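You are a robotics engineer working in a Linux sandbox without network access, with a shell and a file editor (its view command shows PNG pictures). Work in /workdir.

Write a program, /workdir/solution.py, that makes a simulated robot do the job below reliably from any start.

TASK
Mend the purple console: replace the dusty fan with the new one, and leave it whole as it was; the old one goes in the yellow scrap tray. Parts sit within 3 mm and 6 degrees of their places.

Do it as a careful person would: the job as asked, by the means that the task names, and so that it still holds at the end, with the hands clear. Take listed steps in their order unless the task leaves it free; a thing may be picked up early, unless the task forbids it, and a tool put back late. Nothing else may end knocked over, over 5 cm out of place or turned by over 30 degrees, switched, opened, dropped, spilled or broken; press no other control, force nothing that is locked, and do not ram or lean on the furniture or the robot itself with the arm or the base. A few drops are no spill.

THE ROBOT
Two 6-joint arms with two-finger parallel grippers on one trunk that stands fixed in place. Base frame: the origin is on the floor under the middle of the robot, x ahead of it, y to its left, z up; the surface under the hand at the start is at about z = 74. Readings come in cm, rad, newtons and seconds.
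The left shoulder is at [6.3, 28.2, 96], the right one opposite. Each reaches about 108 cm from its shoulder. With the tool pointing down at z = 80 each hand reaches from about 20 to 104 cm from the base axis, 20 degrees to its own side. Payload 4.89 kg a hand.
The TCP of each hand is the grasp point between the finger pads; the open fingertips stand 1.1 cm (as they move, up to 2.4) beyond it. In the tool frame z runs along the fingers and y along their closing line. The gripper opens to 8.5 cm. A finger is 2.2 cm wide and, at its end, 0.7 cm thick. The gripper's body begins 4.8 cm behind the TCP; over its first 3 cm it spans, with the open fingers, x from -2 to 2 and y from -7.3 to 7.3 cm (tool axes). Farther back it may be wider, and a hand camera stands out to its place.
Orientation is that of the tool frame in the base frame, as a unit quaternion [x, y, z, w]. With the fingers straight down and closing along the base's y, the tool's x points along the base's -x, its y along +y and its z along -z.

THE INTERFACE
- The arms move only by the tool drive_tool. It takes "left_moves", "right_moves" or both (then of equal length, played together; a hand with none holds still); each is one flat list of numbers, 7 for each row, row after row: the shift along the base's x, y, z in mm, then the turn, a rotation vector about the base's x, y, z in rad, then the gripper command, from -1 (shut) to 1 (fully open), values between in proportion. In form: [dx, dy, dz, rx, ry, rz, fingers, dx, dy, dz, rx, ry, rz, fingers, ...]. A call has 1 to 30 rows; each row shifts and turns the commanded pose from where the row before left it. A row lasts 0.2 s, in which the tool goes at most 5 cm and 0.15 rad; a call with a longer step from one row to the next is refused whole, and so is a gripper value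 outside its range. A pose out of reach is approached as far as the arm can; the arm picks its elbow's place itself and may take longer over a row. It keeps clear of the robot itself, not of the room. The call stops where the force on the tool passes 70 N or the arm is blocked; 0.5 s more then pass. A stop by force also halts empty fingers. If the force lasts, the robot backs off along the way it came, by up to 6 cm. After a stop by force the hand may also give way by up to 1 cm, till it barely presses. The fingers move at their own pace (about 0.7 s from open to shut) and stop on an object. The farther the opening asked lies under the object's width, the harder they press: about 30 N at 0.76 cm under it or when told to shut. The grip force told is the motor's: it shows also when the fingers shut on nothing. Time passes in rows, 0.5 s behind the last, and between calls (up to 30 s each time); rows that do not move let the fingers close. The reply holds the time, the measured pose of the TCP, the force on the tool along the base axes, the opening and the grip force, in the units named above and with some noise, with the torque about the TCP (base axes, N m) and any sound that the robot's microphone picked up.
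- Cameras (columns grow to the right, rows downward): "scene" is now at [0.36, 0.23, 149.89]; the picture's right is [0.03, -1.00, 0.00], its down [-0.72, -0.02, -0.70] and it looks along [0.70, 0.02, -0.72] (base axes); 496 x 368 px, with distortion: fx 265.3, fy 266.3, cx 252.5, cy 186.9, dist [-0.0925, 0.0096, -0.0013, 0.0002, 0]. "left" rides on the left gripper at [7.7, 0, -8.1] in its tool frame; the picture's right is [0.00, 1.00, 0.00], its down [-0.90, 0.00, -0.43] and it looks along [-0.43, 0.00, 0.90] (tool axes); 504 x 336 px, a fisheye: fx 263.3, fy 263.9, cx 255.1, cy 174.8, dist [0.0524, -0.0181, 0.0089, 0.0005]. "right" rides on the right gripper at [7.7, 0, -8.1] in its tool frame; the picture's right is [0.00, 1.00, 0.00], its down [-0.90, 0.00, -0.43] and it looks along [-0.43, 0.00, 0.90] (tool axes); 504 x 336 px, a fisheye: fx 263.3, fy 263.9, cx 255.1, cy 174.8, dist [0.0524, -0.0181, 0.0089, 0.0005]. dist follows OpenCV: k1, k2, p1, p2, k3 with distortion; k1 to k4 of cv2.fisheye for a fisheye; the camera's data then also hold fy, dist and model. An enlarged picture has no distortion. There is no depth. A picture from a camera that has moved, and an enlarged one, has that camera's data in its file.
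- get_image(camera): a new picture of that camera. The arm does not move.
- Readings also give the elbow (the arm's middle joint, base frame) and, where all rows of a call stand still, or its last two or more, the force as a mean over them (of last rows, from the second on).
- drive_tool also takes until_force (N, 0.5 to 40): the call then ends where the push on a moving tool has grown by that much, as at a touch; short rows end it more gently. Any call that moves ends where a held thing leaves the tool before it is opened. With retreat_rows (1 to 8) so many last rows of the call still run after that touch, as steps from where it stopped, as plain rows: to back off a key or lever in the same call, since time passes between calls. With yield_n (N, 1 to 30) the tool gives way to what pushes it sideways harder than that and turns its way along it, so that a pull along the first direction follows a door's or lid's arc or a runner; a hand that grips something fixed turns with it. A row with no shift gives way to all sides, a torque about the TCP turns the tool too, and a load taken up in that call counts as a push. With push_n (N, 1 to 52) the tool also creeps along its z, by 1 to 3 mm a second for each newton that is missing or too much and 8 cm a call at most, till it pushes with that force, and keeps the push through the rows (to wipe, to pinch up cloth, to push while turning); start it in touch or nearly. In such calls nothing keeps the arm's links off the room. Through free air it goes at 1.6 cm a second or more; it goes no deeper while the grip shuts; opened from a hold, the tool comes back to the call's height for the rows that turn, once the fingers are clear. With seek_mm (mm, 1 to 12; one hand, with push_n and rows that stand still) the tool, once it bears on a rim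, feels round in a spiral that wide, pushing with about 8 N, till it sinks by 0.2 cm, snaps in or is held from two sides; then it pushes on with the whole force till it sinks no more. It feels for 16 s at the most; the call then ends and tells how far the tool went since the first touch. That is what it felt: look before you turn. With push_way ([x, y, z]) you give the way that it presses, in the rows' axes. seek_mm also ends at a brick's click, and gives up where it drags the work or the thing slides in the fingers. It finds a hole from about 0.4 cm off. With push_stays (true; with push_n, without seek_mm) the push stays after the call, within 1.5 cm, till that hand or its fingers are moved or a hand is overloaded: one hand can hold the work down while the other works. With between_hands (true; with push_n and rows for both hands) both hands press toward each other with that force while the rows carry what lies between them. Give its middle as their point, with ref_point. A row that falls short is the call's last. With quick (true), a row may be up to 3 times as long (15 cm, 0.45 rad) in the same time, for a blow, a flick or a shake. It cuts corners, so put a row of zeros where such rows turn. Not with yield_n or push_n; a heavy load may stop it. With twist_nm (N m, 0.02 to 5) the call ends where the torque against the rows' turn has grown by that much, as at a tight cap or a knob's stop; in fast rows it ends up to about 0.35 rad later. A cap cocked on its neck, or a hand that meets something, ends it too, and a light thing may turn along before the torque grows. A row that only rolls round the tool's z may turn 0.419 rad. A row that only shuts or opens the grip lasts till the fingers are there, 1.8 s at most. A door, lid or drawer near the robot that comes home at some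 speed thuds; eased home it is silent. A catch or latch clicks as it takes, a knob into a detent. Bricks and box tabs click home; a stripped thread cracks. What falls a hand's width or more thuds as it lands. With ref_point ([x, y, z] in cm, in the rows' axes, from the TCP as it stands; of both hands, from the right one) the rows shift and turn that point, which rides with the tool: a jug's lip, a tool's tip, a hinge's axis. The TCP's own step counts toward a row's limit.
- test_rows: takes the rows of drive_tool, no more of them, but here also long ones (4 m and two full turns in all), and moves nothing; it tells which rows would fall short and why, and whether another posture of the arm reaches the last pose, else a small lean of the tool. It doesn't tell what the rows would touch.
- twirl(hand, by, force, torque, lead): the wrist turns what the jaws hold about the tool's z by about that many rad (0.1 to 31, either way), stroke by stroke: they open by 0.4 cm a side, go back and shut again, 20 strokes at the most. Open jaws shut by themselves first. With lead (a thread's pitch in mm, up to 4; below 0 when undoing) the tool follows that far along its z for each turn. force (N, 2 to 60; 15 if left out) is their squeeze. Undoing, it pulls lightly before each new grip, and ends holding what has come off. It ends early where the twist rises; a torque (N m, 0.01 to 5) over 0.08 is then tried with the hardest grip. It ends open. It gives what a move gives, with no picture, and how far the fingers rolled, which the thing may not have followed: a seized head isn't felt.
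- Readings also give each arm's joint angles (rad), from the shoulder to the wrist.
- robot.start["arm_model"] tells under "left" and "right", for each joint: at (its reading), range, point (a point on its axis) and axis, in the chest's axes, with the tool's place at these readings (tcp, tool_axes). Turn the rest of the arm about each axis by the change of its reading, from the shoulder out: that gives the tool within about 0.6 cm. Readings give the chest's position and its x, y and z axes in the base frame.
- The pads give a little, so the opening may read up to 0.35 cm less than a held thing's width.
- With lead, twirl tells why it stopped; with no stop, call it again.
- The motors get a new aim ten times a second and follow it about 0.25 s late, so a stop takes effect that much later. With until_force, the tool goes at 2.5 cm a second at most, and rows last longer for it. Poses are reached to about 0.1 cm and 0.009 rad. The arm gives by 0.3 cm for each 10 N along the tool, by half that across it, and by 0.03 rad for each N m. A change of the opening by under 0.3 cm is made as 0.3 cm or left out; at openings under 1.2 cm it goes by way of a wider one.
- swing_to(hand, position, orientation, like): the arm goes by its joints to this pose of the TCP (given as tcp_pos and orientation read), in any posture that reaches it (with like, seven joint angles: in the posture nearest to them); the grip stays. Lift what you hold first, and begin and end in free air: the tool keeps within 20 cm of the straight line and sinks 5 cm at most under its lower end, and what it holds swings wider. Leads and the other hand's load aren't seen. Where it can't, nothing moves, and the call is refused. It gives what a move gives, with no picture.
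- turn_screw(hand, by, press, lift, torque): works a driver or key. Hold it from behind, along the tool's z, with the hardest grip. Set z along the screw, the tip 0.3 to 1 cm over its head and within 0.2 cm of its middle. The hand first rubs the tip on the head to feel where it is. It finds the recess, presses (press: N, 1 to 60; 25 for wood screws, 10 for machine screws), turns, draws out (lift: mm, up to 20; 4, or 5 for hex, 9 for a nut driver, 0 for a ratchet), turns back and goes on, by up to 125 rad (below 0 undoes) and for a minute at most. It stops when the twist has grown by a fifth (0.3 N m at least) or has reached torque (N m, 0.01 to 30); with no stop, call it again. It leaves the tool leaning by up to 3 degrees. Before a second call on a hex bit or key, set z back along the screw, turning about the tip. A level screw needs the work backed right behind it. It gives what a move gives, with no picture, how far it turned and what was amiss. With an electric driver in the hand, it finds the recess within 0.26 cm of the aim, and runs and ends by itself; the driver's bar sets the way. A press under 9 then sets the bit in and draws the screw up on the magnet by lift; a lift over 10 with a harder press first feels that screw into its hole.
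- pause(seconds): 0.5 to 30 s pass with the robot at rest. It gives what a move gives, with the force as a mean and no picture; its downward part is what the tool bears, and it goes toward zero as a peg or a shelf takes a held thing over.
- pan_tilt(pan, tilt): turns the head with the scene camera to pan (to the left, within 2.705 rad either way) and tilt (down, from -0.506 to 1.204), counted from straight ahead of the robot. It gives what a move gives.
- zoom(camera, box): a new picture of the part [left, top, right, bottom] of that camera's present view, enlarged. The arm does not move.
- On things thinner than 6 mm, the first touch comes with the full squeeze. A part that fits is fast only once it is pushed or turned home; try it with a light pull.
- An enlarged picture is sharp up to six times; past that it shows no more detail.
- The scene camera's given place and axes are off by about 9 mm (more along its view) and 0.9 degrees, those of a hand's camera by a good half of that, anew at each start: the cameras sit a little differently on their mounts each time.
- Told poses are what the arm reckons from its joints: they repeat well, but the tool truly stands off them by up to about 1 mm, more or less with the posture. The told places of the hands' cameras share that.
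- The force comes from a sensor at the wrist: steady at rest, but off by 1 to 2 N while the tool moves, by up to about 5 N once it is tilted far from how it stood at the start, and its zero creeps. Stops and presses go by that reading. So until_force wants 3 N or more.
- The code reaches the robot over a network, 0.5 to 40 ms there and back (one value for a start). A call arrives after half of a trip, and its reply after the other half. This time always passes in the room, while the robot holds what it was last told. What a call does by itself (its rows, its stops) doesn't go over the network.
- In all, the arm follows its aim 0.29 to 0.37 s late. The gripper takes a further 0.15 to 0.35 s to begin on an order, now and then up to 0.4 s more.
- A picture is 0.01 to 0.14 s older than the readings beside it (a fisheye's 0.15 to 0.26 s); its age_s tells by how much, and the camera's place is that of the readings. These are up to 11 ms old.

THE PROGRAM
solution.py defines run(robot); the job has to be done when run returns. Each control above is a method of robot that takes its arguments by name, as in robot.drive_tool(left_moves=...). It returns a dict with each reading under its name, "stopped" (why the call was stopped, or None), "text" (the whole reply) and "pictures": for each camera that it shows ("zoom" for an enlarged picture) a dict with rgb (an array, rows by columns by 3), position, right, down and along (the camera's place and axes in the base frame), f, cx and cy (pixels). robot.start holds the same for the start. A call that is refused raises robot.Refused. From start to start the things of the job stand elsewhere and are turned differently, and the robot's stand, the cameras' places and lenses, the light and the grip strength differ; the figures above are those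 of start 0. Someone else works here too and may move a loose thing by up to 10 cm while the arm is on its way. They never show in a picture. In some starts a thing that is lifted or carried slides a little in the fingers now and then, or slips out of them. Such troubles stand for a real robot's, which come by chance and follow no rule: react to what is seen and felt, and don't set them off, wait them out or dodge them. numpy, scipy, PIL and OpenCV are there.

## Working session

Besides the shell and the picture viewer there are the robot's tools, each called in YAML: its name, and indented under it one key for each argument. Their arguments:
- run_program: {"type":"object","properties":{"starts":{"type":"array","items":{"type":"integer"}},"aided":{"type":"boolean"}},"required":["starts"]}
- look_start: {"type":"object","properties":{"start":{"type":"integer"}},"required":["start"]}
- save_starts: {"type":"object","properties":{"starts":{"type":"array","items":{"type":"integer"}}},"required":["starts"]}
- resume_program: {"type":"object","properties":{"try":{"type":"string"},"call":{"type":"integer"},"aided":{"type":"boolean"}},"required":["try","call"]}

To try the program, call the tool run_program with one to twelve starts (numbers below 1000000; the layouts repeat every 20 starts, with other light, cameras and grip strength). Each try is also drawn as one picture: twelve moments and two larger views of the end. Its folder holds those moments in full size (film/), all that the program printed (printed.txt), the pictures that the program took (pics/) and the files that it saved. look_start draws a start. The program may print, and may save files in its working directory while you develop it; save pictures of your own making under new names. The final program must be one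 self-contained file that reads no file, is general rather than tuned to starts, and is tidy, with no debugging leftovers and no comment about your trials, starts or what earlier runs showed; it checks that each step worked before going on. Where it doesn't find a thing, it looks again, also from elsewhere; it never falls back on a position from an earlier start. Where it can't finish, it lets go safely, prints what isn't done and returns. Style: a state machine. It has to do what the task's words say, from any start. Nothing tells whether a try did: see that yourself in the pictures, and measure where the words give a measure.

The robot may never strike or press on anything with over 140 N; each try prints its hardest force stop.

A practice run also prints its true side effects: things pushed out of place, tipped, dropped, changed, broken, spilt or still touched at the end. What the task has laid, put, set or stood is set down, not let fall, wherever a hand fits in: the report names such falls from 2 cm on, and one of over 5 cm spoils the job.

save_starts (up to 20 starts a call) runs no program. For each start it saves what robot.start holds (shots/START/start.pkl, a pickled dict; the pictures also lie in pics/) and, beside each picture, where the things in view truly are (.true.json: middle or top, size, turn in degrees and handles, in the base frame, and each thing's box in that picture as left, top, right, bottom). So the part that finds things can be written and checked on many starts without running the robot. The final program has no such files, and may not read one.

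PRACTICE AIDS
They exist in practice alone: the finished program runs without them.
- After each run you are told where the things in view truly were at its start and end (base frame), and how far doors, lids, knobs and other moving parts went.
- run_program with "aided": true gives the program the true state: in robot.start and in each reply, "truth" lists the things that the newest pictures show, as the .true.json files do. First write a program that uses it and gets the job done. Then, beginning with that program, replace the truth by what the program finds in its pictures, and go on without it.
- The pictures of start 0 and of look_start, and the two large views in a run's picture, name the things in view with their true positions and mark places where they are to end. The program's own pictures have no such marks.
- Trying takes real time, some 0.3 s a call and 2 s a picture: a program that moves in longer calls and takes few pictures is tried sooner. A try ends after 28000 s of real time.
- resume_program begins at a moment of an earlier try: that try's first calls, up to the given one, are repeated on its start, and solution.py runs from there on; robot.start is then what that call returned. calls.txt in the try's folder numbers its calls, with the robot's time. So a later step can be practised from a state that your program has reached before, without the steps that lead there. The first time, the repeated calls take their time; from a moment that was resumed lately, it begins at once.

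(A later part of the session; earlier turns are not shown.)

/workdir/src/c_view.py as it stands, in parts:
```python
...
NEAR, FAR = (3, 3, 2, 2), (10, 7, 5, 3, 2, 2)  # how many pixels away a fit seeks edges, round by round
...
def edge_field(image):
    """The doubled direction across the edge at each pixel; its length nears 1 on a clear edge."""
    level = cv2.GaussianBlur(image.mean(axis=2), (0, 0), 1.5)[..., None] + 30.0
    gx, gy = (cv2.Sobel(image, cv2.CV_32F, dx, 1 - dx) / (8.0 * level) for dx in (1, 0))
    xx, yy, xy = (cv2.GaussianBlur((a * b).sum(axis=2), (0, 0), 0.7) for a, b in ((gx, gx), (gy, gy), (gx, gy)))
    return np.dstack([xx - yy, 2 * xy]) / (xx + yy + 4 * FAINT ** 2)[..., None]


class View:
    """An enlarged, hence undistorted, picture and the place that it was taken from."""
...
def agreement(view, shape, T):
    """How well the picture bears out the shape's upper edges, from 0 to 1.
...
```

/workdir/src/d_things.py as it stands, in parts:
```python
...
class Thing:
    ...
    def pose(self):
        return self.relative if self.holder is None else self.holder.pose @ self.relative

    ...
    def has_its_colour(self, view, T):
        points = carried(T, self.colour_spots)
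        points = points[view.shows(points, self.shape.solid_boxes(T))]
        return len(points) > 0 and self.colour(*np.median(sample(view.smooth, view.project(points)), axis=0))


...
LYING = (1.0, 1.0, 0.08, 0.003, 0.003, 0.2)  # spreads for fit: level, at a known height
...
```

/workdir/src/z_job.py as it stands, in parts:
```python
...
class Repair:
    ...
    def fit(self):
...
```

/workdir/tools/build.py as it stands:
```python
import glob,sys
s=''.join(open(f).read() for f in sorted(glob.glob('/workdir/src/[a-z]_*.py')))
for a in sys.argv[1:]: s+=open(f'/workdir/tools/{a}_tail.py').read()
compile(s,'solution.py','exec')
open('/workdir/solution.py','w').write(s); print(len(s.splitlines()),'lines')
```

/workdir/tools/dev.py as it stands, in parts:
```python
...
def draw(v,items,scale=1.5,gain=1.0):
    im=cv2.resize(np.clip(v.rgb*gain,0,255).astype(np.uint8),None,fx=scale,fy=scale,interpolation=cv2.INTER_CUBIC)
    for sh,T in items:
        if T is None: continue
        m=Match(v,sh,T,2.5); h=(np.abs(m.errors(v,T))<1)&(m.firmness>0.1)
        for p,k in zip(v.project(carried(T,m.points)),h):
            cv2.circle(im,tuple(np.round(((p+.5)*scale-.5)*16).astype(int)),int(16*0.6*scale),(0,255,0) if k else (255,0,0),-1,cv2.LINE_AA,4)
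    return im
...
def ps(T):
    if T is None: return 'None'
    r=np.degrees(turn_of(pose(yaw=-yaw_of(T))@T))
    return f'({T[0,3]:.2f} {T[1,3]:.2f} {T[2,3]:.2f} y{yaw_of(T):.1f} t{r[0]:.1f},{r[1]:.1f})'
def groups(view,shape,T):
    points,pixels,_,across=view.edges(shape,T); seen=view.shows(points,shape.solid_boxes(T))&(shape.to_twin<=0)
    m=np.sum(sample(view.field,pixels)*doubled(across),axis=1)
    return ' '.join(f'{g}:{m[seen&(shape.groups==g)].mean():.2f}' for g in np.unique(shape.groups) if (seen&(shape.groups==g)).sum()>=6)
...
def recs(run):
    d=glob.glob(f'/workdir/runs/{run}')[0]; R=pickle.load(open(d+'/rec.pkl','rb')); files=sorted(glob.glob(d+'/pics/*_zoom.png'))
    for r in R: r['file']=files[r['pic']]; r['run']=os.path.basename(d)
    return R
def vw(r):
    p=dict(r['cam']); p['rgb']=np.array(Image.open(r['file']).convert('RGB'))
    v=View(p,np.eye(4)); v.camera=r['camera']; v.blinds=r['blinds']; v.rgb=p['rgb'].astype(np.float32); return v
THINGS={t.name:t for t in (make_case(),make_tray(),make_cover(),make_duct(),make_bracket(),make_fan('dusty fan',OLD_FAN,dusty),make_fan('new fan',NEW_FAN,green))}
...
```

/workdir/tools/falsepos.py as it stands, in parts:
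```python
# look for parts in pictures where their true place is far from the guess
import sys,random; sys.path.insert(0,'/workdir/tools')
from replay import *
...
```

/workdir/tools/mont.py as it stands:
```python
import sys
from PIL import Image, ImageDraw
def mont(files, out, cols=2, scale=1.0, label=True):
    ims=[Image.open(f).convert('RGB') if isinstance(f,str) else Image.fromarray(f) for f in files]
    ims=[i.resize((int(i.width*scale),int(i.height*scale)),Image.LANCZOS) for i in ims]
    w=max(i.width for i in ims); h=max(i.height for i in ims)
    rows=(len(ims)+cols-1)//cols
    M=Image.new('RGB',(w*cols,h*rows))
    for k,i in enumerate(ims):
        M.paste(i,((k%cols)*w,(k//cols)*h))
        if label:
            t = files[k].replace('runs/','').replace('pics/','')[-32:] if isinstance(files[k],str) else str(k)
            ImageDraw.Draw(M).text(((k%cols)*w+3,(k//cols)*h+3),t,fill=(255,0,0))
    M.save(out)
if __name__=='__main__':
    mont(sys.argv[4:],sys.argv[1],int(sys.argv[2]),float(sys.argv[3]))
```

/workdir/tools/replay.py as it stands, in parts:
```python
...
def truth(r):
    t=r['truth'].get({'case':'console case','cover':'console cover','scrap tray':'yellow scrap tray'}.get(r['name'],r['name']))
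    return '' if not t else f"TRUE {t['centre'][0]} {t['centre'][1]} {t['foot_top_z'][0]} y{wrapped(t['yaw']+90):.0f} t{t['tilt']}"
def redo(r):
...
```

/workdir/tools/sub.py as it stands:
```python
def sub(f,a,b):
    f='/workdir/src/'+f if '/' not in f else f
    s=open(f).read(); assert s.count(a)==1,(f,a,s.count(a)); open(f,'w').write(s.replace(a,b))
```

run_program:
  starts: [40,41,42,44,45,46,48,49,50,51,52,53]
  aided: true

```text
start 40: the program ran to its end; ended at 343 s after 259 calls; force stops 0; side effects: none; picture: runs/024_start40/film.png
truly, at the start (base frame, cm): new fan middle [67.5, -14.5, 75.6], turned -90.0 degrees; console cover middle [69.5, 3.0, 78.5], turned -90.0 degrees; scrap top [69.5, 21.2, 75.1], turned -90.0 degrees; console case middle [69.5, 3.0, 76.6], turned -90.0 degrees; yellow scrap tray middle [69.5, 21.2, 76.0], turned -90.0 degrees; work tray middle [69.5, 3.0, 74.3], turned -90.0 degrees; console leaflet middle [95.4, 1.8, 87.3], turned -88.0 degrees
truly, at the end (base frame, cm): new fan middle [69.5, 6.6, 76.2], turned -90.0 degrees; console cover middle [69.5, 3.0, 78.5], turned -90.0 degrees; dusty fan middle [69.5, 21.3, 76.0], turned -90.0 degrees; scrap top [69.5, 21.2, 75.1], turned -90.0 degrees; console case middle [69.5, 3.0, 76.6], turned -90.0 degrees; work tray middle [69.5, 3.0, 74.3], turned -90.0 degrees; yellow scrap tray middle [69.5, 21.2, 76.0], turned -90.0 degrees; console leaflet middle [95.4, 1.8, 87.3], turned -88.0 degrees
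The new fan is in, the console is closed, and the dusty fan lies in the scrap tray.
t 343.4 calls 259 pics 60

start 41: the program ran to its end; ended at 345 s after 251 calls; force stops 0; side effects: none; picture: runs/024_start41/film.png
truly, at the start (base frame, cm): new fan middle [61.7, -25.7, 75.6], turned 87.0 degrees; console cover middle [69.5, -7.0, 78.5], turned -90.0 degrees; scrap top [69.5, 11.2, 75.1], turned -90.0 degrees; console case middle [69.5, -7.0, 76.6], turned -90.0 degrees; yellow scrap tray middle [69.5, 11.2, 76.0], turned -90.0 degrees; work tray middle [69.5, -7.0, 74.3], turned -90.0 degrees
truly, at the end (base frame, cm): new fan middle [69.8, -3.5, 76.2], turned -90.0 degrees; console cover middle [69.8, -7.1, 78.5], turned -90.0 degrees; dusty fan middle [69.5, 11.3, 76.0], turned -90.0 degrees; scrap top [69.5, 11.2, 75.1], turned -90.0 degrees; console case middle [69.8, -7.1, 76.6], turned -90.0 degrees; work tray middle [69.5, -7.0, 74.3], turned -90.0 degrees; yellow scrap tray middle [69.5, 11.2, 76.0], turned -90.0 degrees; console leaflet middle [96.4, -1.8, 87.3], turned -91.0 degrees
The new fan is in, the console is closed, and the dusty fan lies in the scrap tray.
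t 344.8 calls 251 pics 59

start 42: the program ran to its end; ended at 376 s after 274 calls; force stops 0; side effects: none; picture: runs/024_start42/film.png
truly, at the start (base frame, cm): new fan middle [72.0, -16.0, 75.6], turned 93.0 degrees; console cover middle [74.5, 3.0, 78.5], turned -90.0 degrees; scrap top [74.5, 21.2, 75.1], turned -90.0 degrees; console case middle [74.5, 3.0, 76.6], turned -90.0 degrees; work tray middle [74.5, 3.0, 74.3], turned -90.0 degrees; yellow scrap tray middle [74.5, 21.2, 76.0], turned -90.0 degrees
truly, at the end (base frame, cm): new fan middle [74.4, 6.4, 76.2], turned -90.0 degrees; console cover middle [74.4, 2.8, 78.5], turned -90.0 degrees; dusty fan middle [74.6, 21.3, 76.0], turned -90.0 degrees; scrap top [74.5, 21.2, 75.1], turned -90.0 degrees; console case middle [74.4, 2.8, 76.6], turned -90.0 degrees; work tray middle [74.5, 3.0, 74.3], turned -90.0 degrees; yellow scrap tray middle [74.5, 21.2, 76.0], turned -90.0 degrees; console leaflet middle [100.6, 1.5, 87.3], turned -92.0 degrees
fit, air duct: it is not between the fingers
The new fan is in, the console is closed, and the dusty fan lies in the scrap tray.
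t 376.2 calls 274 pics 63

start 44: the program ran to its end; ended at 370 s after 284 calls; force stops 0; side effects: none; picture: runs/024_start44/film.png
truly, at the start (base frame, cm): new fan middle [68.6, -21.7, 75.6], turned -137.0 degrees; console cover middle [74.5, -2.0, 78.5], turned -90.0 degrees; scrap top [74.5, 16.2, 75.1], turned -90.0 degrees; yellow scrap tray middle [74.5, 16.2, 76.0], turned -90.0 degrees; console case middle [74.5, -2.0, 76.6], turned -90.0 degrees; work tray middle [74.5, -2.0, 74.3], turned -90.0 degrees
truly, at the end (base frame, cm): new fan middle [74.6, 1.6, 76.2], turned -90.0 degrees; console cover middle [74.5, -2.1, 78.5], turned -90.0 degrees; dusty fan middle [74.6, 16.3, 76.0], turned -90.0 degrees; scrap top [74.5, 16.2, 75.1], turned -90.0 degrees; console case middle [74.5, -2.1, 76.6], turned -90.0 degrees; work tray middle [74.5, -2.0, 74.3], turned -90.0 degrees; yellow scrap tray middle [74.5, 16.2, 76.0], turned -90.0 degrees; console leaflet middle [101.4, -2.2, 87.3], turned -88.0 degrees
scrap, dusty fan: it is not between the fingers
The new fan is in, the console is closed, and the dusty fan lies in the scrap tray.
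t 370.3 calls 284 pics 63

start 45: the program ran to its end; ended at 350 s after 260 calls; force stops 0; side effects: none; picture: runs/024_start45/film.png
truly, at the start (base frame, cm): new fan middle [59.0, -11.3, 75.6], turned 121.0 degrees; console cover middle [64.5, 3.0, 78.5], turned -90.0 degrees; scrap top [64.5, 21.2, 75.1], turned -90.0 degrees; yellow scrap tray middle [64.5, 21.2, 76.0], turned -90.0 degrees; console case middle [64.5, 3.0, 76.6], turned -90.0 degrees; work tray middle [64.5, 3.0, 74.3], turned -90.0 degrees; console leaflet middle [89.0, 8.3, 87.3], turned -93.0 degrees
truly, at the end (base frame, cm): new fan middle [64.5, 6.4, 76.2], turned -90.0 degrees; console cover middle [64.5, 2.8, 78.5], turned -90.0 degrees; dusty fan middle [64.6, 21.2, 76.0], turned -90.0 degrees; scrap top [64.5, 21.2, 75.1], turned -90.0 degrees; console case middle [64.5, 2.8, 76.6], turned -90.0 degrees; work tray middle [64.5, 3.0, 74.3], turned -90.0 degrees; yellow scrap tray middle [64.5, 21.2, 76.0], turned -90.0 degrees; console leaflet middle [89.0, 8.3, 87.3], turned -93.0 degrees
The new fan is in, the console is closed, and the dusty fan lies in the scrap tray.
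t 350.1 calls 260 pics 60

start 46: the program ran to its end; ended at 358 s after 266 calls; force stops 0; side effects: none; picture: runs/024_start46/film.png
truly, at the start (base frame, cm): new fan middle [62.8, -16.0, 75.6], turned 91.0 degrees; console cover middle [69.5, 3.0, 78.5], turned -90.0 degrees; scrap top [69.5, 21.2, 75.1], turned -90.0 degrees; yellow scrap tray middle [69.5, 21.2, 76.0], turned -90.0 degrees; console case middle [69.5, 3.0, 76.6], turned -90.0 degrees; work tray middle [69.5, 3.0, 74.3], turned -90.0 degrees
truly, at the end (base frame, cm): new fan middle [69.7, 6.6, 76.2], turned -90.0 degrees; console cover middle [69.7, 2.9, 78.5], turned -90.0 degrees; dusty fan middle [69.5, 21.3, 76.0], turned -90.0 degrees; scrap top [69.5, 21.2, 75.1], turned -90.0 degrees; console case middle [69.7, 2.9, 76.6], turned -90.0 degrees; work tray middle [69.5, 3.0, 74.3], turned -90.0 degrees; console leaflet middle [93.8, 0.1, 87.3], turned -89.0 degrees; yellow scrap tray middle [69.5, 21.2, 76.0], turned -90.0 degrees
The new fan is in, the console is closed, and the dusty fan lies in the scrap tray.
t 357.6 calls 266 pics 59

start 48: the program ran to its end; ended at 376 s after 270 calls; force stops 0; side effects: none; picture: runs/024_start48/film.png
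truly, at the start (base frame, cm): new fan middle [60.2, -31.8, 75.6], turned -11.0 degrees; console cover middle [64.5, -12.0, 78.5], turned -90.0 degrees; scrap top [64.5, 6.2, 75.1], turned -90.0 degrees; yellow scrap tray middle [64.5, 6.2, 76.0], turned -90.0 degrees; console case middle [64.5, -12.0, 76.6], turned -90.0 degrees; work tray middle [64.5, -12.0, 74.3], turned -90.0 degrees; console leaflet middle [90.9, -16.6, 87.3], turned -89.0 degrees
truly, at the end (base frame, cm): new fan middle [64.7, -8.7, 76.2], turned -92.0 degrees; console cover middle [64.6, -12.3, 78.5], turned -91.0 degrees; dusty fan middle [64.6, 6.3, 76.0], turned -90.0 degrees; scrap top [64.5, 6.2, 75.1], turned -90.0 degrees; console case middle [64.6, -12.3, 76.6], turned -92.0 degrees; work tray middle [64.5, -12.0, 74.3], turned -90.0 degrees; yellow scrap tray middle [64.5, 6.2, 76.0], turned -90.0 degrees; console leaflet middle [90.9, -16.6, 87.3], turned -89.0 degrees
inspect, new fan: it isn't under the hand
The new fan is in, the console is closed, and the dusty fan lies in the scrap tray.
t 375.8 calls 270 pics 63

start 49: the program ran to its end; ended at 334 s after 258 calls; force stops 0; side effects: none; picture: runs/024_start49/film.png
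truly, at the start (base frame, cm): new fan middle [65.3, -20.6, 75.6], turned -99.0 degrees; console cover middle [69.5, -2.0, 78.5], turned -90.0 degrees; scrap top [69.5, 16.2, 75.1], turned -90.0 degrees; yellow scrap tray middle [69.5, 16.2, 76.0], turned -90.0 degrees; console case middle [69.5, -2.0, 76.6], turned -90.0 degrees; work tray middle [69.5, -2.0, 74.3], turned -90.0 degrees
truly, at the end (base frame, cm): new fan middle [69.7, 1.4, 76.2], turned -91.0 degrees; console cover middle [69.6, -2.1, 78.5], turned -91.0 degrees; dusty fan middle [69.5, 16.3, 76.0], turned -90.0 degrees; scrap top [69.5, 16.2, 75.1], turned -90.0 degrees; console case middle [69.6, -2.1, 76.6], turned -91.0 degrees; work tray middle [69.5, -2.0, 74.3], turned -90.0 degrees; yellow scrap tray middle [69.5, 16.2, 76.0], turned -90.0 degrees; console leaflet middle [96.1, -1.1, 87.3], turned -89.0 degrees
The new fan is in, the console is closed, and the dusty fan lies in the scrap tray.
t 333.8 calls 258 pics 60

start 50: the program ran to its end; ended at 350 s after 264 calls; force stops 0; side effects: none; picture: runs/024_start50/film.png
truly, at the start (base frame, cm): new fan middle [72.7, -25.6, 75.6], turned -17.0 degrees; console cover middle [79.5, -7.0, 78.5], turned -90.0 degrees; scrap top [79.5, 11.2, 75.1], turned -90.0 degrees; yellow scrap tray middle [79.5, 11.2, 76.0], turned -90.0 degrees
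truly, at the end (base frame, cm): new fan middle [79.6, -3.4, 76.2], turned -90.0 degrees; console cover middle [79.6, -7.0, 78.5], turned -90.0 degrees; dusty fan middle [79.5, 11.3, 76.0], turned -90.0 degrees; scrap top [79.5, 11.2, 75.1], turned -90.0 degrees; console case middle [79.6, -7.0, 76.6], turned -90.0 degrees; work tray middle [79.5, -7.0, 74.3], turned -90.0 degrees; yellow scrap tray middle [79.5, 11.2, 76.0], turned -90.0 degrees; console leaflet middle [104.4, -11.7, 87.3], turned -88.0 degrees
The new fan is in, the console is closed, and the dusty fan lies in the scrap tray.
t 350.3 calls 264 pics 60

start 51: the program ran to its end; ended at 338 s after 260 calls; force stops 0; side effects: none; picture: runs/024_start51/film.png
truly, at the start (base frame, cm): new fan middle [60.6, -31.4, 75.6], turned 72.0 degrees; console cover middle [69.5, -12.0, 78.5], turned -90.0 degrees; scrap top [69.5, 6.2, 75.1], turned -90.0 degrees; yellow scrap tray middle [69.5, 6.2, 76.0], turned -90.0 degrees; console case middle [69.5, -12.0, 76.6], turned -90.0 degrees; work tray middle [69.5, -12.0, 74.3], turned -90.0 degrees
truly, at the end (base frame, cm): new fan middle [69.7, -8.6, 76.2], turned -90.0 degrees; console cover middle [69.7, -12.2, 78.5], turned -90.0 degrees; dusty fan middle [69.5, 6.4, 76.0], turned -90.0 degrees; scrap top [69.5, 6.2, 75.1], turned -90.0 degrees; console case middle [69.7, -12.2, 76.6], turned -90.0 degrees; work tray middle [69.5, -12.0, 74.3], turned -90.0 degrees; yellow scrap tray middle [69.5, 6.2, 76.0], turned -90.0 degrees; console leaflet middle [96.1, -6.6, 87.3], turned -88.0 degrees
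The new fan is in, the console is closed, and the dusty fan lies in the scrap tray.
t 337.5 calls 260 pics 60

start 52: the program ran to its end; ended at 333 s after 258 calls; force stops 0; side effects: none; picture: runs/024_start52/film.png
truly, at the start (base frame, cm): new fan middle [65.0, -13.8, 75.6], turned -109.0 degrees; console cover middle [69.5, 3.0, 78.5], turned -90.0 degrees; scrap top [69.5, 21.2, 75.1], turned -90.0 degrees; yellow scrap tray middle [69.5, 21.2, 76.0], turned -90.0 degrees; console case middle [69.5, 3.0, 76.6], turned -90.0 degrees; work tray middle [69.5, 3.0, 74.3], turned -90.0 degrees; console leaflet middle [95.7, 2.9, 87.3], turned -87.0 degrees
truly, at the end (base frame, cm): new fan middle [69.7, 6.4, 76.2], turned -90.0 degrees; console cover middle [69.7, 2.8, 78.5], turned -90.0 degrees; dusty fan middle [69.5, 21.4, 76.0], turned -90.0 degrees; scrap top [69.5, 21.2, 75.1], turned -90.0 degrees; console case middle [69.7, 2.8, 76.6], turned -90.0 degrees; work tray middle [69.5, 3.0, 74.3], turned -90.0 degrees; yellow scrap tray middle [69.5, 21.2, 76.0], turned -90.0 degrees; console leaflet middle [95.7, 2.9, 87.3], turned -87.0 degrees
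The new fan is in, the console is closed, and the dusty fan lies in the scrap tray.
t 332.8 calls 258 pics 59

start 53: the program ran to its end; ended at 359 s after 268 calls; force stops 0; side effects: none; picture: runs/024_start53/film.png
truly, at the start (base frame, cm): new fan middle [61.4, -22.5, 75.6], turned -168.0 degrees; console cover middle [69.5, -7.0, 78.5], turned -90.0 degrees; scrap top [69.5, 11.2, 75.1], turned -90.0 degrees; console case middle [69.5, -7.0, 76.6], turned -90.0 degrees; yellow scrap tray middle [69.5, 11.2, 76.0], turned -90.0 degrees; work tray middle [69.5, -7.0, 74.3], turned -90.0 degrees; console leaflet middle [96.8, -10.7, 87.3], turned -90.0 degrees
truly, at the end (base frame, cm): new fan middle [69.7, -3.4, 76.2], turned -90.0 degrees; console cover middle [69.7, -7.0, 78.5], turned -90.0 degrees; dusty fan middle [69.6, 11.3, 76.0], turned -90.0 degrees; scrap top [69.5, 11.2, 75.1], turned -90.0 degrees; console case middle [69.7, -7.0, 76.6], turned -90.0 degrees; work tray middle [69.5, -7.0, 74.3], turned -90.0 degrees; yellow scrap tray middle [69.5, 11.2, 76.0], turned -90.0 degrees; console leaflet middle [96.8, -10.7, 87.3], turned -90.0 degrees
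inspect, fan bracket: it isn't under the hand
The new fan is in, the console is closed, and the dusty fan lies in the scrap tray.
t 358.6 calls 268 pics 63
```

```bash
cd /workdir; cat > tools/mis.sh <<'EOF'
#!/bin/bash
# for each mishap: the state, the mishap and the following sightings up to the next grip
for d in /workdir/runs/$1*; do grep -q MISHAP $d/log.txt && { echo "== $(basename $d)"; awk -v n=${2:-7} '/^[A-Z]+ /{st=$0} /^  (see|held) /&&!/ case /{last=$0} /MISHAP/{print st; print last; print; w=n; next} w>0&&(/^  (see|held) /&&!/ case /||/^(GRIP|DRAG|PRESS)/){print; w--; if(/^GRIP/) w=0}' $d/log.txt | sed -E 's# [0-9.]+(/[-0-9.]+)+##' | cut -c1-150; }; done
EOF
chmod +x tools/mis.sh; tools/mis.sh 024; for s in 40 50; do echo == $s; awk '/^DRAG/{print prev; print; d=1; next} d&&/until_f/{print} d&&/  see p/&&!/ case /{print; d=0} /  see p/&&!/ case /{prev=$0}' runs/024_start$s/log.txt | sed -E 's# [0-9.]+(/[-0-9.]+)+##' | cut -c1-170; done; grep -c seek_mm runs/024*/log.txt | tr '\n' ' '
```

```text
== 024_start42
FIT air duct step 6 #211 t=291.4
  held p48 air duct (55.37 15.87 74.92 y6.5 t-0.2,0.1) slid (-0.16 -0.03 -0.01 y0.3 t-0.1,0.2) a=0.89 TRUE 55.6 15.9 74.9 y6 t0
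!! MISHAP it is not between the fingers
  see p49 air duct (55.90 12.17 73.98 y5.5 t-0.0,-0.0) a=0.90 2.8s TRUE 56.1 12.2 74.0 y5 t0
  see p50 air duct (55.92 12.15 74.01 y5.5 t-0.0,0.1) a=0.90 0.1s TRUE 56.1 12.2 74.0 y5 t0
GRIP air duct step 6 #222 t=307.4
== 024_start44
SCRAP dusty fan step 3 #121 t=156.8
  held p26 dusty fan (74.33 1.49 76.31 y-0.1 t0.0,-0.1) slid (-0.08 0.02 -0.03 y-0.1 t0.1,-0.0) a=0.95 TRUE 74.4 1.5 76.3 y0 t0
!! MISHAP it is not between the fingers
  see p27 dusty fan (74.48 0.99 75.54 y2.4 t-4.7,-0.8) a=0.91 1.6s TRUE 74.5 1.1 75.3 y2 t6
  see p28 dusty fan (74.44 0.91 75.65 y2.4 t-6.1,-0.1) a=0.88 0.1s TRUE 74.5 1.1 75.3 y2 t6
GRIP dusty fan step 3 #131 t=168.7
== 024_start48
INSPECT new fan step 4 #131 t=180.4
  see p30 new fan None  8.5s TRUE 66.4 -32.4 74.7 y81 t0
!! MISHAP it isn't under the hand
  see p31 new fan (66.39 -32.30 74.81 y81.0 t-0.3,0.6) a=0.85 1.3s TRUE 66.4 -32.4 74.7 y81 t0
  see p32 new fan (66.40 -32.31 74.75 y80.9 t0.0,0.2) a=0.95 0.1s TRUE 66.4 -32.4 74.7 y81 t0
GRIP new fan step 4 #140 t=198.3
== 024_start53
INSPECT fan bracket step 5 #159 t=206.1
  see p37 fan bracket None  4.4s TRUE 45.3 -13.2 74.0 y4 t0
!! MISHAP it isn't under the hand
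  see p38 fan bracket None  4.0s TRUE 45.3 -13.2 74.0 y4 t0
  see p39 fan bracket (45.20 -12.44 76.56 y-2.6 t0.1,21.9) a=0.66 5.4s TRUE 45.3 -13.2 74.0 y4 t0
  see p40 fan bracket (45.36 -13.18 73.98 y3.7 t-1.5,-1.4) a=0.70 4.4s TRUE 45.3 -13.2 74.0 y4 t0
  see p41 fan bracket (45.31 -13.13 74.11 y3.5 t0.4,0.8) a=0.85 0.1s TRUE 45.3 -13.2 74.0 y4 t0
GRIP fan bracket step 5 #171 t=234.9
== 40
  see p45 air duct (51.86 16.02 74.13 y0.0 t0.1,-0.0) a=0.88 0.1s TRUE 52.0 16.0 74.0 y0 t0
DRAG air duct step 6 #193 t=254.9
   #196 260.5 r8 {'until_force': 4.0} (51.85 19.65 76.91 y89.7 t0.2,0.0) F [0.0, -0.1, -0.7] g 0.0  
   #197 262.6 r7 {'until_force': 6.0} (49.15 19.64 76.90 y89.7 t0.2,0.0) F [0.2, 0.5, -0.7] g 0.0  
  see p46 air duct (50.66 16.17 74.05 y7.0 t0.2,0.0) a=0.91 2.5s TRUE 50.8 16.1 74.0 y7 t0
== 50
  see p45 air duct (62.03 6.10 74.05 y-0.1 t0.0,-0.0) a=0.88 0.1s TRUE 62.1 6.0 74.0 y0 t0
DRAG air duct step 6 #198 t=261.7
   #201 267.2 r8 {'until_force': 4.0} (61.97 9.75 76.67 y89.8 t0.2,0.3) F [-0.2, 0.1, 0.6] g 0.0  
   #202 269.3 r7 {'until_force': 6.0} (59.32 9.74 76.75 y89.8 t-0.0,0.3) F [0.5, -0.3, 0.3] g 0.0  
  see p46 air duct (60.86 6.34 74.02 y7.0 t0.0,0.0) a=0.92 2.4s TRUE 60.9 6.2 74.0 y7 t0
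runs/024_start40/log.txt:1 runs/024_start41/log.txt:0 runs/024_start42/log.txt:1 runs/024_start44/log.txt:1 runs/024_start45/log.txt:1 runs/024_start46/log.txt:0 runs/024_start48/log.txt:2 runs/024_start49/log.txt:1 runs/024_start50/log.txt:1 runs/024_start51/log.txt:1 runs/024_start52/log.txt:0 runs/024_start53/log.txt:0 
```

```bash
cd /workdir && python3 - <<'EOF'
import sys; sys.path.insert(0,'tools')
from replay import *
ims=[]
R=[r for r in recs('024_start53') if 'brack' in r['name']]
good=[r for r in R if r['pic']==41][0]['T']
for r in R:
    if r['pic'] in (38,39,40,41):
        v=vw(r); th=THINGS[r['name']]
        T=fit(v,th.shape,good,LYING,reaches=NEAR)
        print(r['pic'],'a(true)=%.2f'%agreement(v,th.shape,T),groups(v,th.shape,T),ps(r['guess']),r['radius'],th.has_its_colour(v,T), '%.0f px/cm'%(v.f/np.linalg.norm(T[:3,3]-v.camera[:3,3])))
        ims.append(draw(v,[(th.shape,r['T'])],1.1))
mont(ims,'view/m.png',2,label=False)
EOF
for f in runs/024*/log.txt; do awk -v f=$(basename $(dirname $f)) '/^[A-Z]+ /{st=$0} /^  held/{h2=h1; h1=$0} /^  see .* case/{c=$0} /seek_mm/{print f, st; print h2; print h1; print c; w=1} w&&/^  held/{print; w=0}' $f; done | sed -E 's# a=[0-9.]+ [0-9.]+(/[-0-9.]+)+##; s# slid \([^)]*\)##' | cut -c1-130
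```

```text
38 a(true)=0.60 0:0.68 1:0.50 4:0.92 (50.65 -6.92 74.01 y0.2 t-0.0,0.0) 5.0 True 31 px/cm
39 a(true)=0.64 0:0.87 1:0.48 4:0.91 (50.65 -6.92 74.73 y0.2 t0.0,0.0) 13.0 True 14 px/cm
40 a(true)=0.68 0:0.87 1:0.57 4:0.95 (45.20 -12.44 76.56 y-2.6 t0.1,21.9) 5.0 True 34 px/cm
41 a(true)=0.85 0:0.84 1:0.80 4:0.96 (45.36 -13.16 74.00 y3.6 t-0.0,0.0) 5.0 True 39 px/cm
024_start40 FIT fan bracket step 5 #168 t=219.4
  held p40 fan bracket (69.46 6.75 78.27 y0.5 t-0.1,0.1) TRUE 69.6 6.6 78.1 y0 t0
  held p41 fan bracket (69.51 6.76 77.77 y0.5 t-0.1,0.1) TRUE 69.6 6.6 77.6 y0 t0
  see p41 case (69.47 3.13 74.81 y0.1 t-0.0,0.0) 0.1s TRUE 69.5 3.0 74.7 y0 t0
  held p42 fan bracket (69.44 6.69 77.40 y0.2 t0.5,-0.9) TRUE 69.5 6.6 77.2 y0 t1
024_start42 FIT fan bracket step 5 #168 t=229.2
  held p40 fan bracket (74.34 6.52 78.11 y-0.2 t0.0,0.6) TRUE 74.5 6.5 78.1 y0 t0
  held p41 fan bracket (74.32 6.53 77.62 y0.2 t0.1,0.1) TRUE 74.5 6.5 77.6 y0 t0
  see p41 case (74.32 2.95 74.68 y-0.0 t-0.0,0.1) 0.1s TRUE 74.4 2.9 74.7 y0 t0
  held p42 fan bracket (74.22 6.41 77.24 y-0.1 t0.1,-0.4) TRUE 74.4 6.4 77.2 y0 t1
024_start44 FIT fan bracket step 5 #191 t=245.8
  held p43 fan bracket (74.47 1.51 78.07 y0.0 t0.4,0.3) TRUE 74.6 1.5 78.0 y0 t1
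  held p44 fan bracket (74.43 1.50 77.53 y-0.6 t-0.1,-0.4) TRUE 74.5 1.5 77.4 y-1 t1
  see p44 case (74.46 -2.09 74.68 y0.0 t-0.0,0.1) 0.1s TRUE 74.5 -2.1 74.7 y0 t0
  held p45 fan bracket (74.40 1.51 77.34 y0.1 t-0.1,-0.0) TRUE 74.5 1.5 77.2 y0 t1
024_start45 FIT new fan step 4 #137 t=186.1
  held p33 new fan (64.41 6.28 76.40 y-0.4 t-0.3,-0.3) TRUE 64.5 6.4 76.2 y0 t0
  held p34 new fan (64.52 6.53 75.73 y0.2 t0.7,-0.3) TRUE 64.6 6.6 75.6 y0 t0
  see p34 case (64.44 2.86 74.73 y-0.3 t0.2,0.1) 0.1s TRUE 64.5 2.9 74.7 y0 t0
  held p35 new fan (64.37 6.34 75.38 y0.2 t0.8,-0.0) TRUE 64.5 6.4 75.3 y0 t0
024_start48 FIT fan bracket step 5 #176 t=244.4
  held p42 fan bracket (64.74 -8.19 78.10 y0.3 t-0.2,-0.0) TRUE 64.7 -8.3 78.0 y0 t0
  held p43 fan bracket (64.71 -8.22 77.61 y0.0 t0.3,-0.1) TRUE 64.7 -8.3 77.6 y0 t0
  see p43 case (64.70 -11.79 74.71 y0.1 t-0.0,-0.1) 0.1s TRUE 64.7 -11.9 74.7 y0 t0
  held p44 fan bracket (64.65 -8.28 77.29 y-0.4 t0.3,-0.6) TRUE 64.6 -8.4 77.2 y0 t1
024_start48 FIT air duct step 6 #220 t=307.4
  held p52 air duct (64.52 -11.81 78.96 y-0.1 t-0.0,0.0) TRUE 64.5 -11.9 78.9 y0 t0
  held p53 air duct (64.70 -11.89 78.52 y-0.4 t0.2,0.1) TRUE 64.7 -11.9 78.5 y-1 t0
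  see p53 case (64.62 -11.91 74.70 y-0.2 t0.1,0.1) 0.1s TRUE 64.6 -12.0 74.7 y0 t0
  held p54 air duct (64.62 -12.24 77.95 y-1.5 t0.2,-0.3) TRUE 64.6 -12.3 77.9 y-2 t0
024_start49 FIT fan bracket step 5 #167 t=212.6
  held p40 fan bracket (69.88 1.51 78.17 y-0.8 t0.1,0.3) TRUE 69.8 1.6 78.1 y-1 t0
  held p41 fan bracket (69.87 1.53 77.62 y-0.8 t0.1,0.2) TRUE 69.8 1.6 77.6 y-1 t0
  see p41 case (69.81 -2.05 74.70 y-0.7 t-0.0,-0.0) 0.1s TRUE 69.7 -2.0 74.7 y0 t0
  held p42 fan bracket (69.68 1.38 77.28 y-0.9 t0.4,-0.1) TRUE 69.6 1.4 77.2 y-1 t0
024_start50 FIT fan bracket step 5 #171 t=225.1
  held p40 fan bracket (79.60 -3.28 78.08 y-0.3 t-0.1,0.0) TRUE 79.7 -3.4 78.0 y0 t0
  held p41 fan bracket (79.45 -3.19 77.65 y-0.1 t0.0,0.3) TRUE 79.6 -3.3 77.6 y0 t0
  see p41 case (79.49 -6.82 74.72 y-0.0 t-0.0,-0.0) 0.1s TRUE 79.5 -6.9 74.7 y0 t0
  held p42 fan bracket (79.46 -3.27 77.28 y-0.1 t0.4,-0.5) TRUE 79.5 -3.4 77.2 y0 t1
024_start51 FIT fan bracket step 5 #171 t=221.5
  held p40 fan bracket (69.63 -8.47 78.22 y-0.2 t-0.0,-0.3) TRUE 69.7 -8.4 78.1 y0 t0
  held p41 fan bracket (69.63 -8.47 77.71 y-0.2 t-0.0,-0.1) TRUE 69.7 -8.4 77.6 y0 t0
  see p41 case (69.59 -12.11 74.77 y-0.2 t-0.0,-0.0) 0.1s TRUE 69.6 -12.0 74.7 y0 t0
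  held p42 fan bracket (69.59 -8.64 77.32 y-0.4 t0.2,0.1) TRUE 69.7 -8.6 77.2 y0 t0
```

View /workdir/view/m.png

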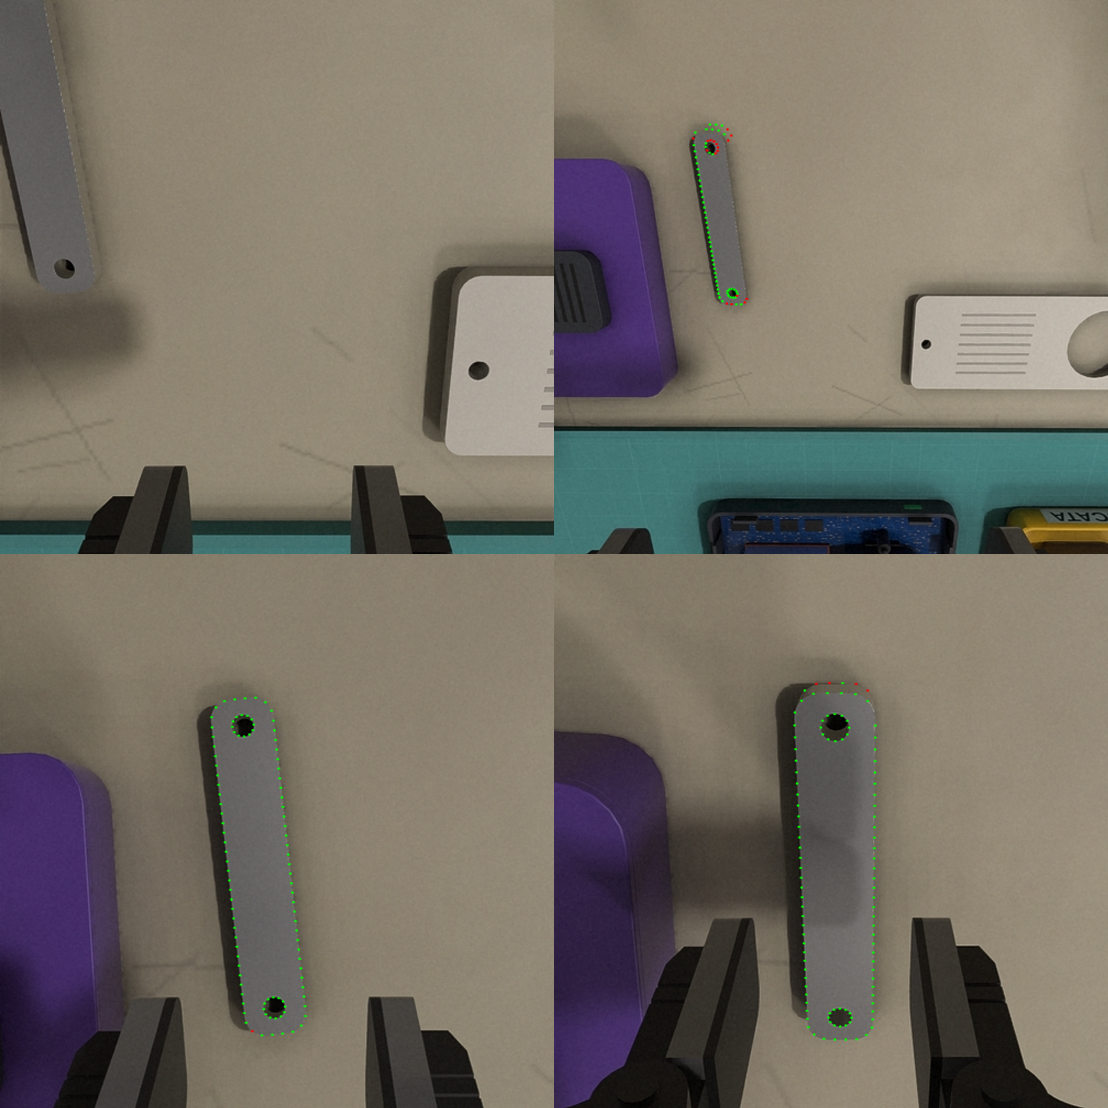

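```bash
cd /workdir && cat > /tmp/b.py <<'EOF'
import sys; sys.path.insert(0,'tools')
import dev
from replay import *
TN={'case':'console case','cover':'console cover','scrap tray':'yellow scrap tray'}
runs=[os.path.basename(d) for d in sorted(glob.glob('/workdir/runs/02[0-4]*')) if not d.endswith('021_start14')]
E={}
for run in runs:
    R=recs(run)
    for a,b in zip(R,R[1:]):
        if a['kind']=='held' and b['name']=='case' and a['pic']==b['pic'] and a['T'] is not None and b['T'] is not None:
            ta,tb=a['truth'].get(a['name']),a['truth'].get('console case')
            if not(ta and tb): continue
            tr=np.array([*ta['centre'][:2],ta['foot_top_z'][0]])-np.array([*tb['centre'][:2],tb['foot_top_z'][0]])
            if tr[2]-THINGS[a['name']].seat[2,3]<1.3: E.setdefault(a['name'],[]).append(a['T'][:3,3]-b['T'][:3,3]-tr)
for n,e in E.items(): print(n,len(e),'mean',np.mean(e,0).round(3),'sd',np.std(e,0).round(3))
for gain in (1,1.7,2.5):
    A={}
    for run in runs[-20:]:
        for r in recs(run):
            if r['T'] is None or r['name'] not in ('fan bracket','new fan','case') or (run,r['pic'])==('024_start53',39) or (r['name']=='case' and r['pic']%3): continue
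            v=vw(r); m=v.smooth.mean(2,keepdims=True); v.field=edge_field(m+gain*(v.smooth-m))
            sh=THINGS[r['name']].shape
            A.setdefault((r['name'],r['kind']),[]).append((agreement(v,sh,r['T']),max(agreement(v,sh,pose(x,y)@r['T']) for x,y in((.5,.5),(-.5,.5),(-.5,-.5),(.5,-.5),(0,.3),(0,-.3)))))
    print('gain',gain)
    for k,a in sorted(A.items()): a=np.array(a); print('  ',k,len(a),'true',np.percentile(a[:,0],[0,5,50]).round(2),'shifted',np.percentile(a[:,1],[50,95,100]).round(2))
EOF
python3 /tmp/b.py
```

```text
new fan 66 mean [-0.007  0.018  0.046] sd [0.039 0.054 0.054]
fan bracket 74 mean [-0.041  0.004  0.07 ] sd [0.046 0.031 0.043]
air duct 67 mean [-0.021 -0.027  0.074] sd [0.037 0.044 0.102]
gain 1
   ('case', 'free') 123 true [0.65 0.77 0.85] shifted [0.64 0.7  0.75]
   ('fan bracket', 'free') 127 true [0.7  0.81 0.89] shifted [0.08 0.16 0.18]
   ('fan bracket', 'held') 133 true [0.75 0.77 0.91] shifted [0.03 0.1  0.12]
   ('new fan', 'free') 67 true [0.8  0.82 0.87] shifted [0.01 0.1  0.12]
   ('new fan', 'held') 81 true [0.62 0.68 0.82] shifted [0.06 0.19 0.22]
gain 1.7
   ('case', 'free') 123 true [0.68 0.78 0.86] shifted [0.66 0.72 0.76]
   ('fan bracket', 'free') 127 true [0.79 0.86 0.92] shifted [0.08 0.16 0.18]
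   ('fan bracket', 'held') 133 true [0.78 0.8  0.92] shifted [0.03 0.1  0.12]
   ('new fan', 'free') 67 true [0.81 0.82 0.88] shifted [0.02 0.12 0.15]
   ('new fan', 'held') 81 true [0.64 0.69 0.83] shifted [0.07 0.22 0.26]
gain 2.5
   ('case', 'free') 123 true [0.7  0.78 0.87] shifted [0.67 0.74 0.77]
   ('fan bracket', 'free') 127 true [0.86 0.9  0.94] shifted [0.09 0.16 0.18]
   ('fan bracket', 'held') 133 true [0.81 0.82 0.93] shifted [0.04 0.1  0.12]
   ('new fan', 'free') 67 true [0.81 0.82 0.88] shifted [0.03 0.14 0.18]
   ('new fan', 'held') 81 true [0.65 0.7  0.83] shifted [0.07 0.25 0.3 ]
```

```bash
cd /workdir && cat > /tmp/x.py <<'EOF'
import sys,re; sys.path.insert(0,'/workdir/tools')
from sub import sub
sub('src/c_view.py','''    """The doubled direction across the edge at each pixel; its length nears 1 on a clear edge."""
    level = cv2.GaussianBlur(image.mean(axis=2), (0, 0), 1.5)[..., None] + 30.0
''','''    """The doubled direction across the edge at each pixel; its length nears 1 on a clear edge.

    A change of hue counts for more than one of brightness, which may be a shadow.
    """
    grey = image.mean(axis=2, keepdims=True)
    image = grey + 2.5 * (image - grey)
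    level = cv2.GaussianBlur(grey, (0, 0), 1.5)[..., None] + 30.0
''')
EOF
python3 /tmp/x.py; python3 tools/replay.py 024_start53 p38 p39 p40 | cut -c1-200;  python3 tools/replay.py 021_start18 p52 p53 | grep -v case | cut -c1-200; OMP_NUM_THREADS=1 OPENBLAS_NUM_THREADS=1 timeout 550 python3 tools/falsepos.py 1 30
```

```text
p38 free fan bracket None  4.7s TRUE 45.3 -13.2 74.0 y4 t0
p39 free fan bracket (45.37 -13.14 73.97 y3.7 t-0.1,-0.2) a=0.80 0:0.92 1:0.74 4:0.91 14px/cm 1.3s TRUE 45.3 -13.2 74.0 y4 t0
p40 free fan bracket (45.36 -13.17 74.00 y3.6 t-0.3,0.0) a=0.86 0:0.92 1:0.82 4:0.95 34px/cm 1.0s TRUE 45.3 -13.2 74.0 y4 t0
p52 free cover (60.64 -1.76 75.97 y-0.8 t0.0,-18.6) a=0.93 0:0.97 1:0.96 4:0.81 5:0.96 15px/cm 4.8s TRUE 60.1 -1.7 74.0 y-1 t18
p53 free cover (60.63 -1.74 76.01 y-0.8 t0.1,-18.3) a=0.94 0:0.97 1:0.98 4:0.81 5:0.94 21px/cm 5.0s TRUE 60.1 -1.7 74.0 y-1 t18
120 searches; 108 none; 12 right
```

```bash
cd /workdir && python3 tools/build.py debug
```

```text
1571 lines
```

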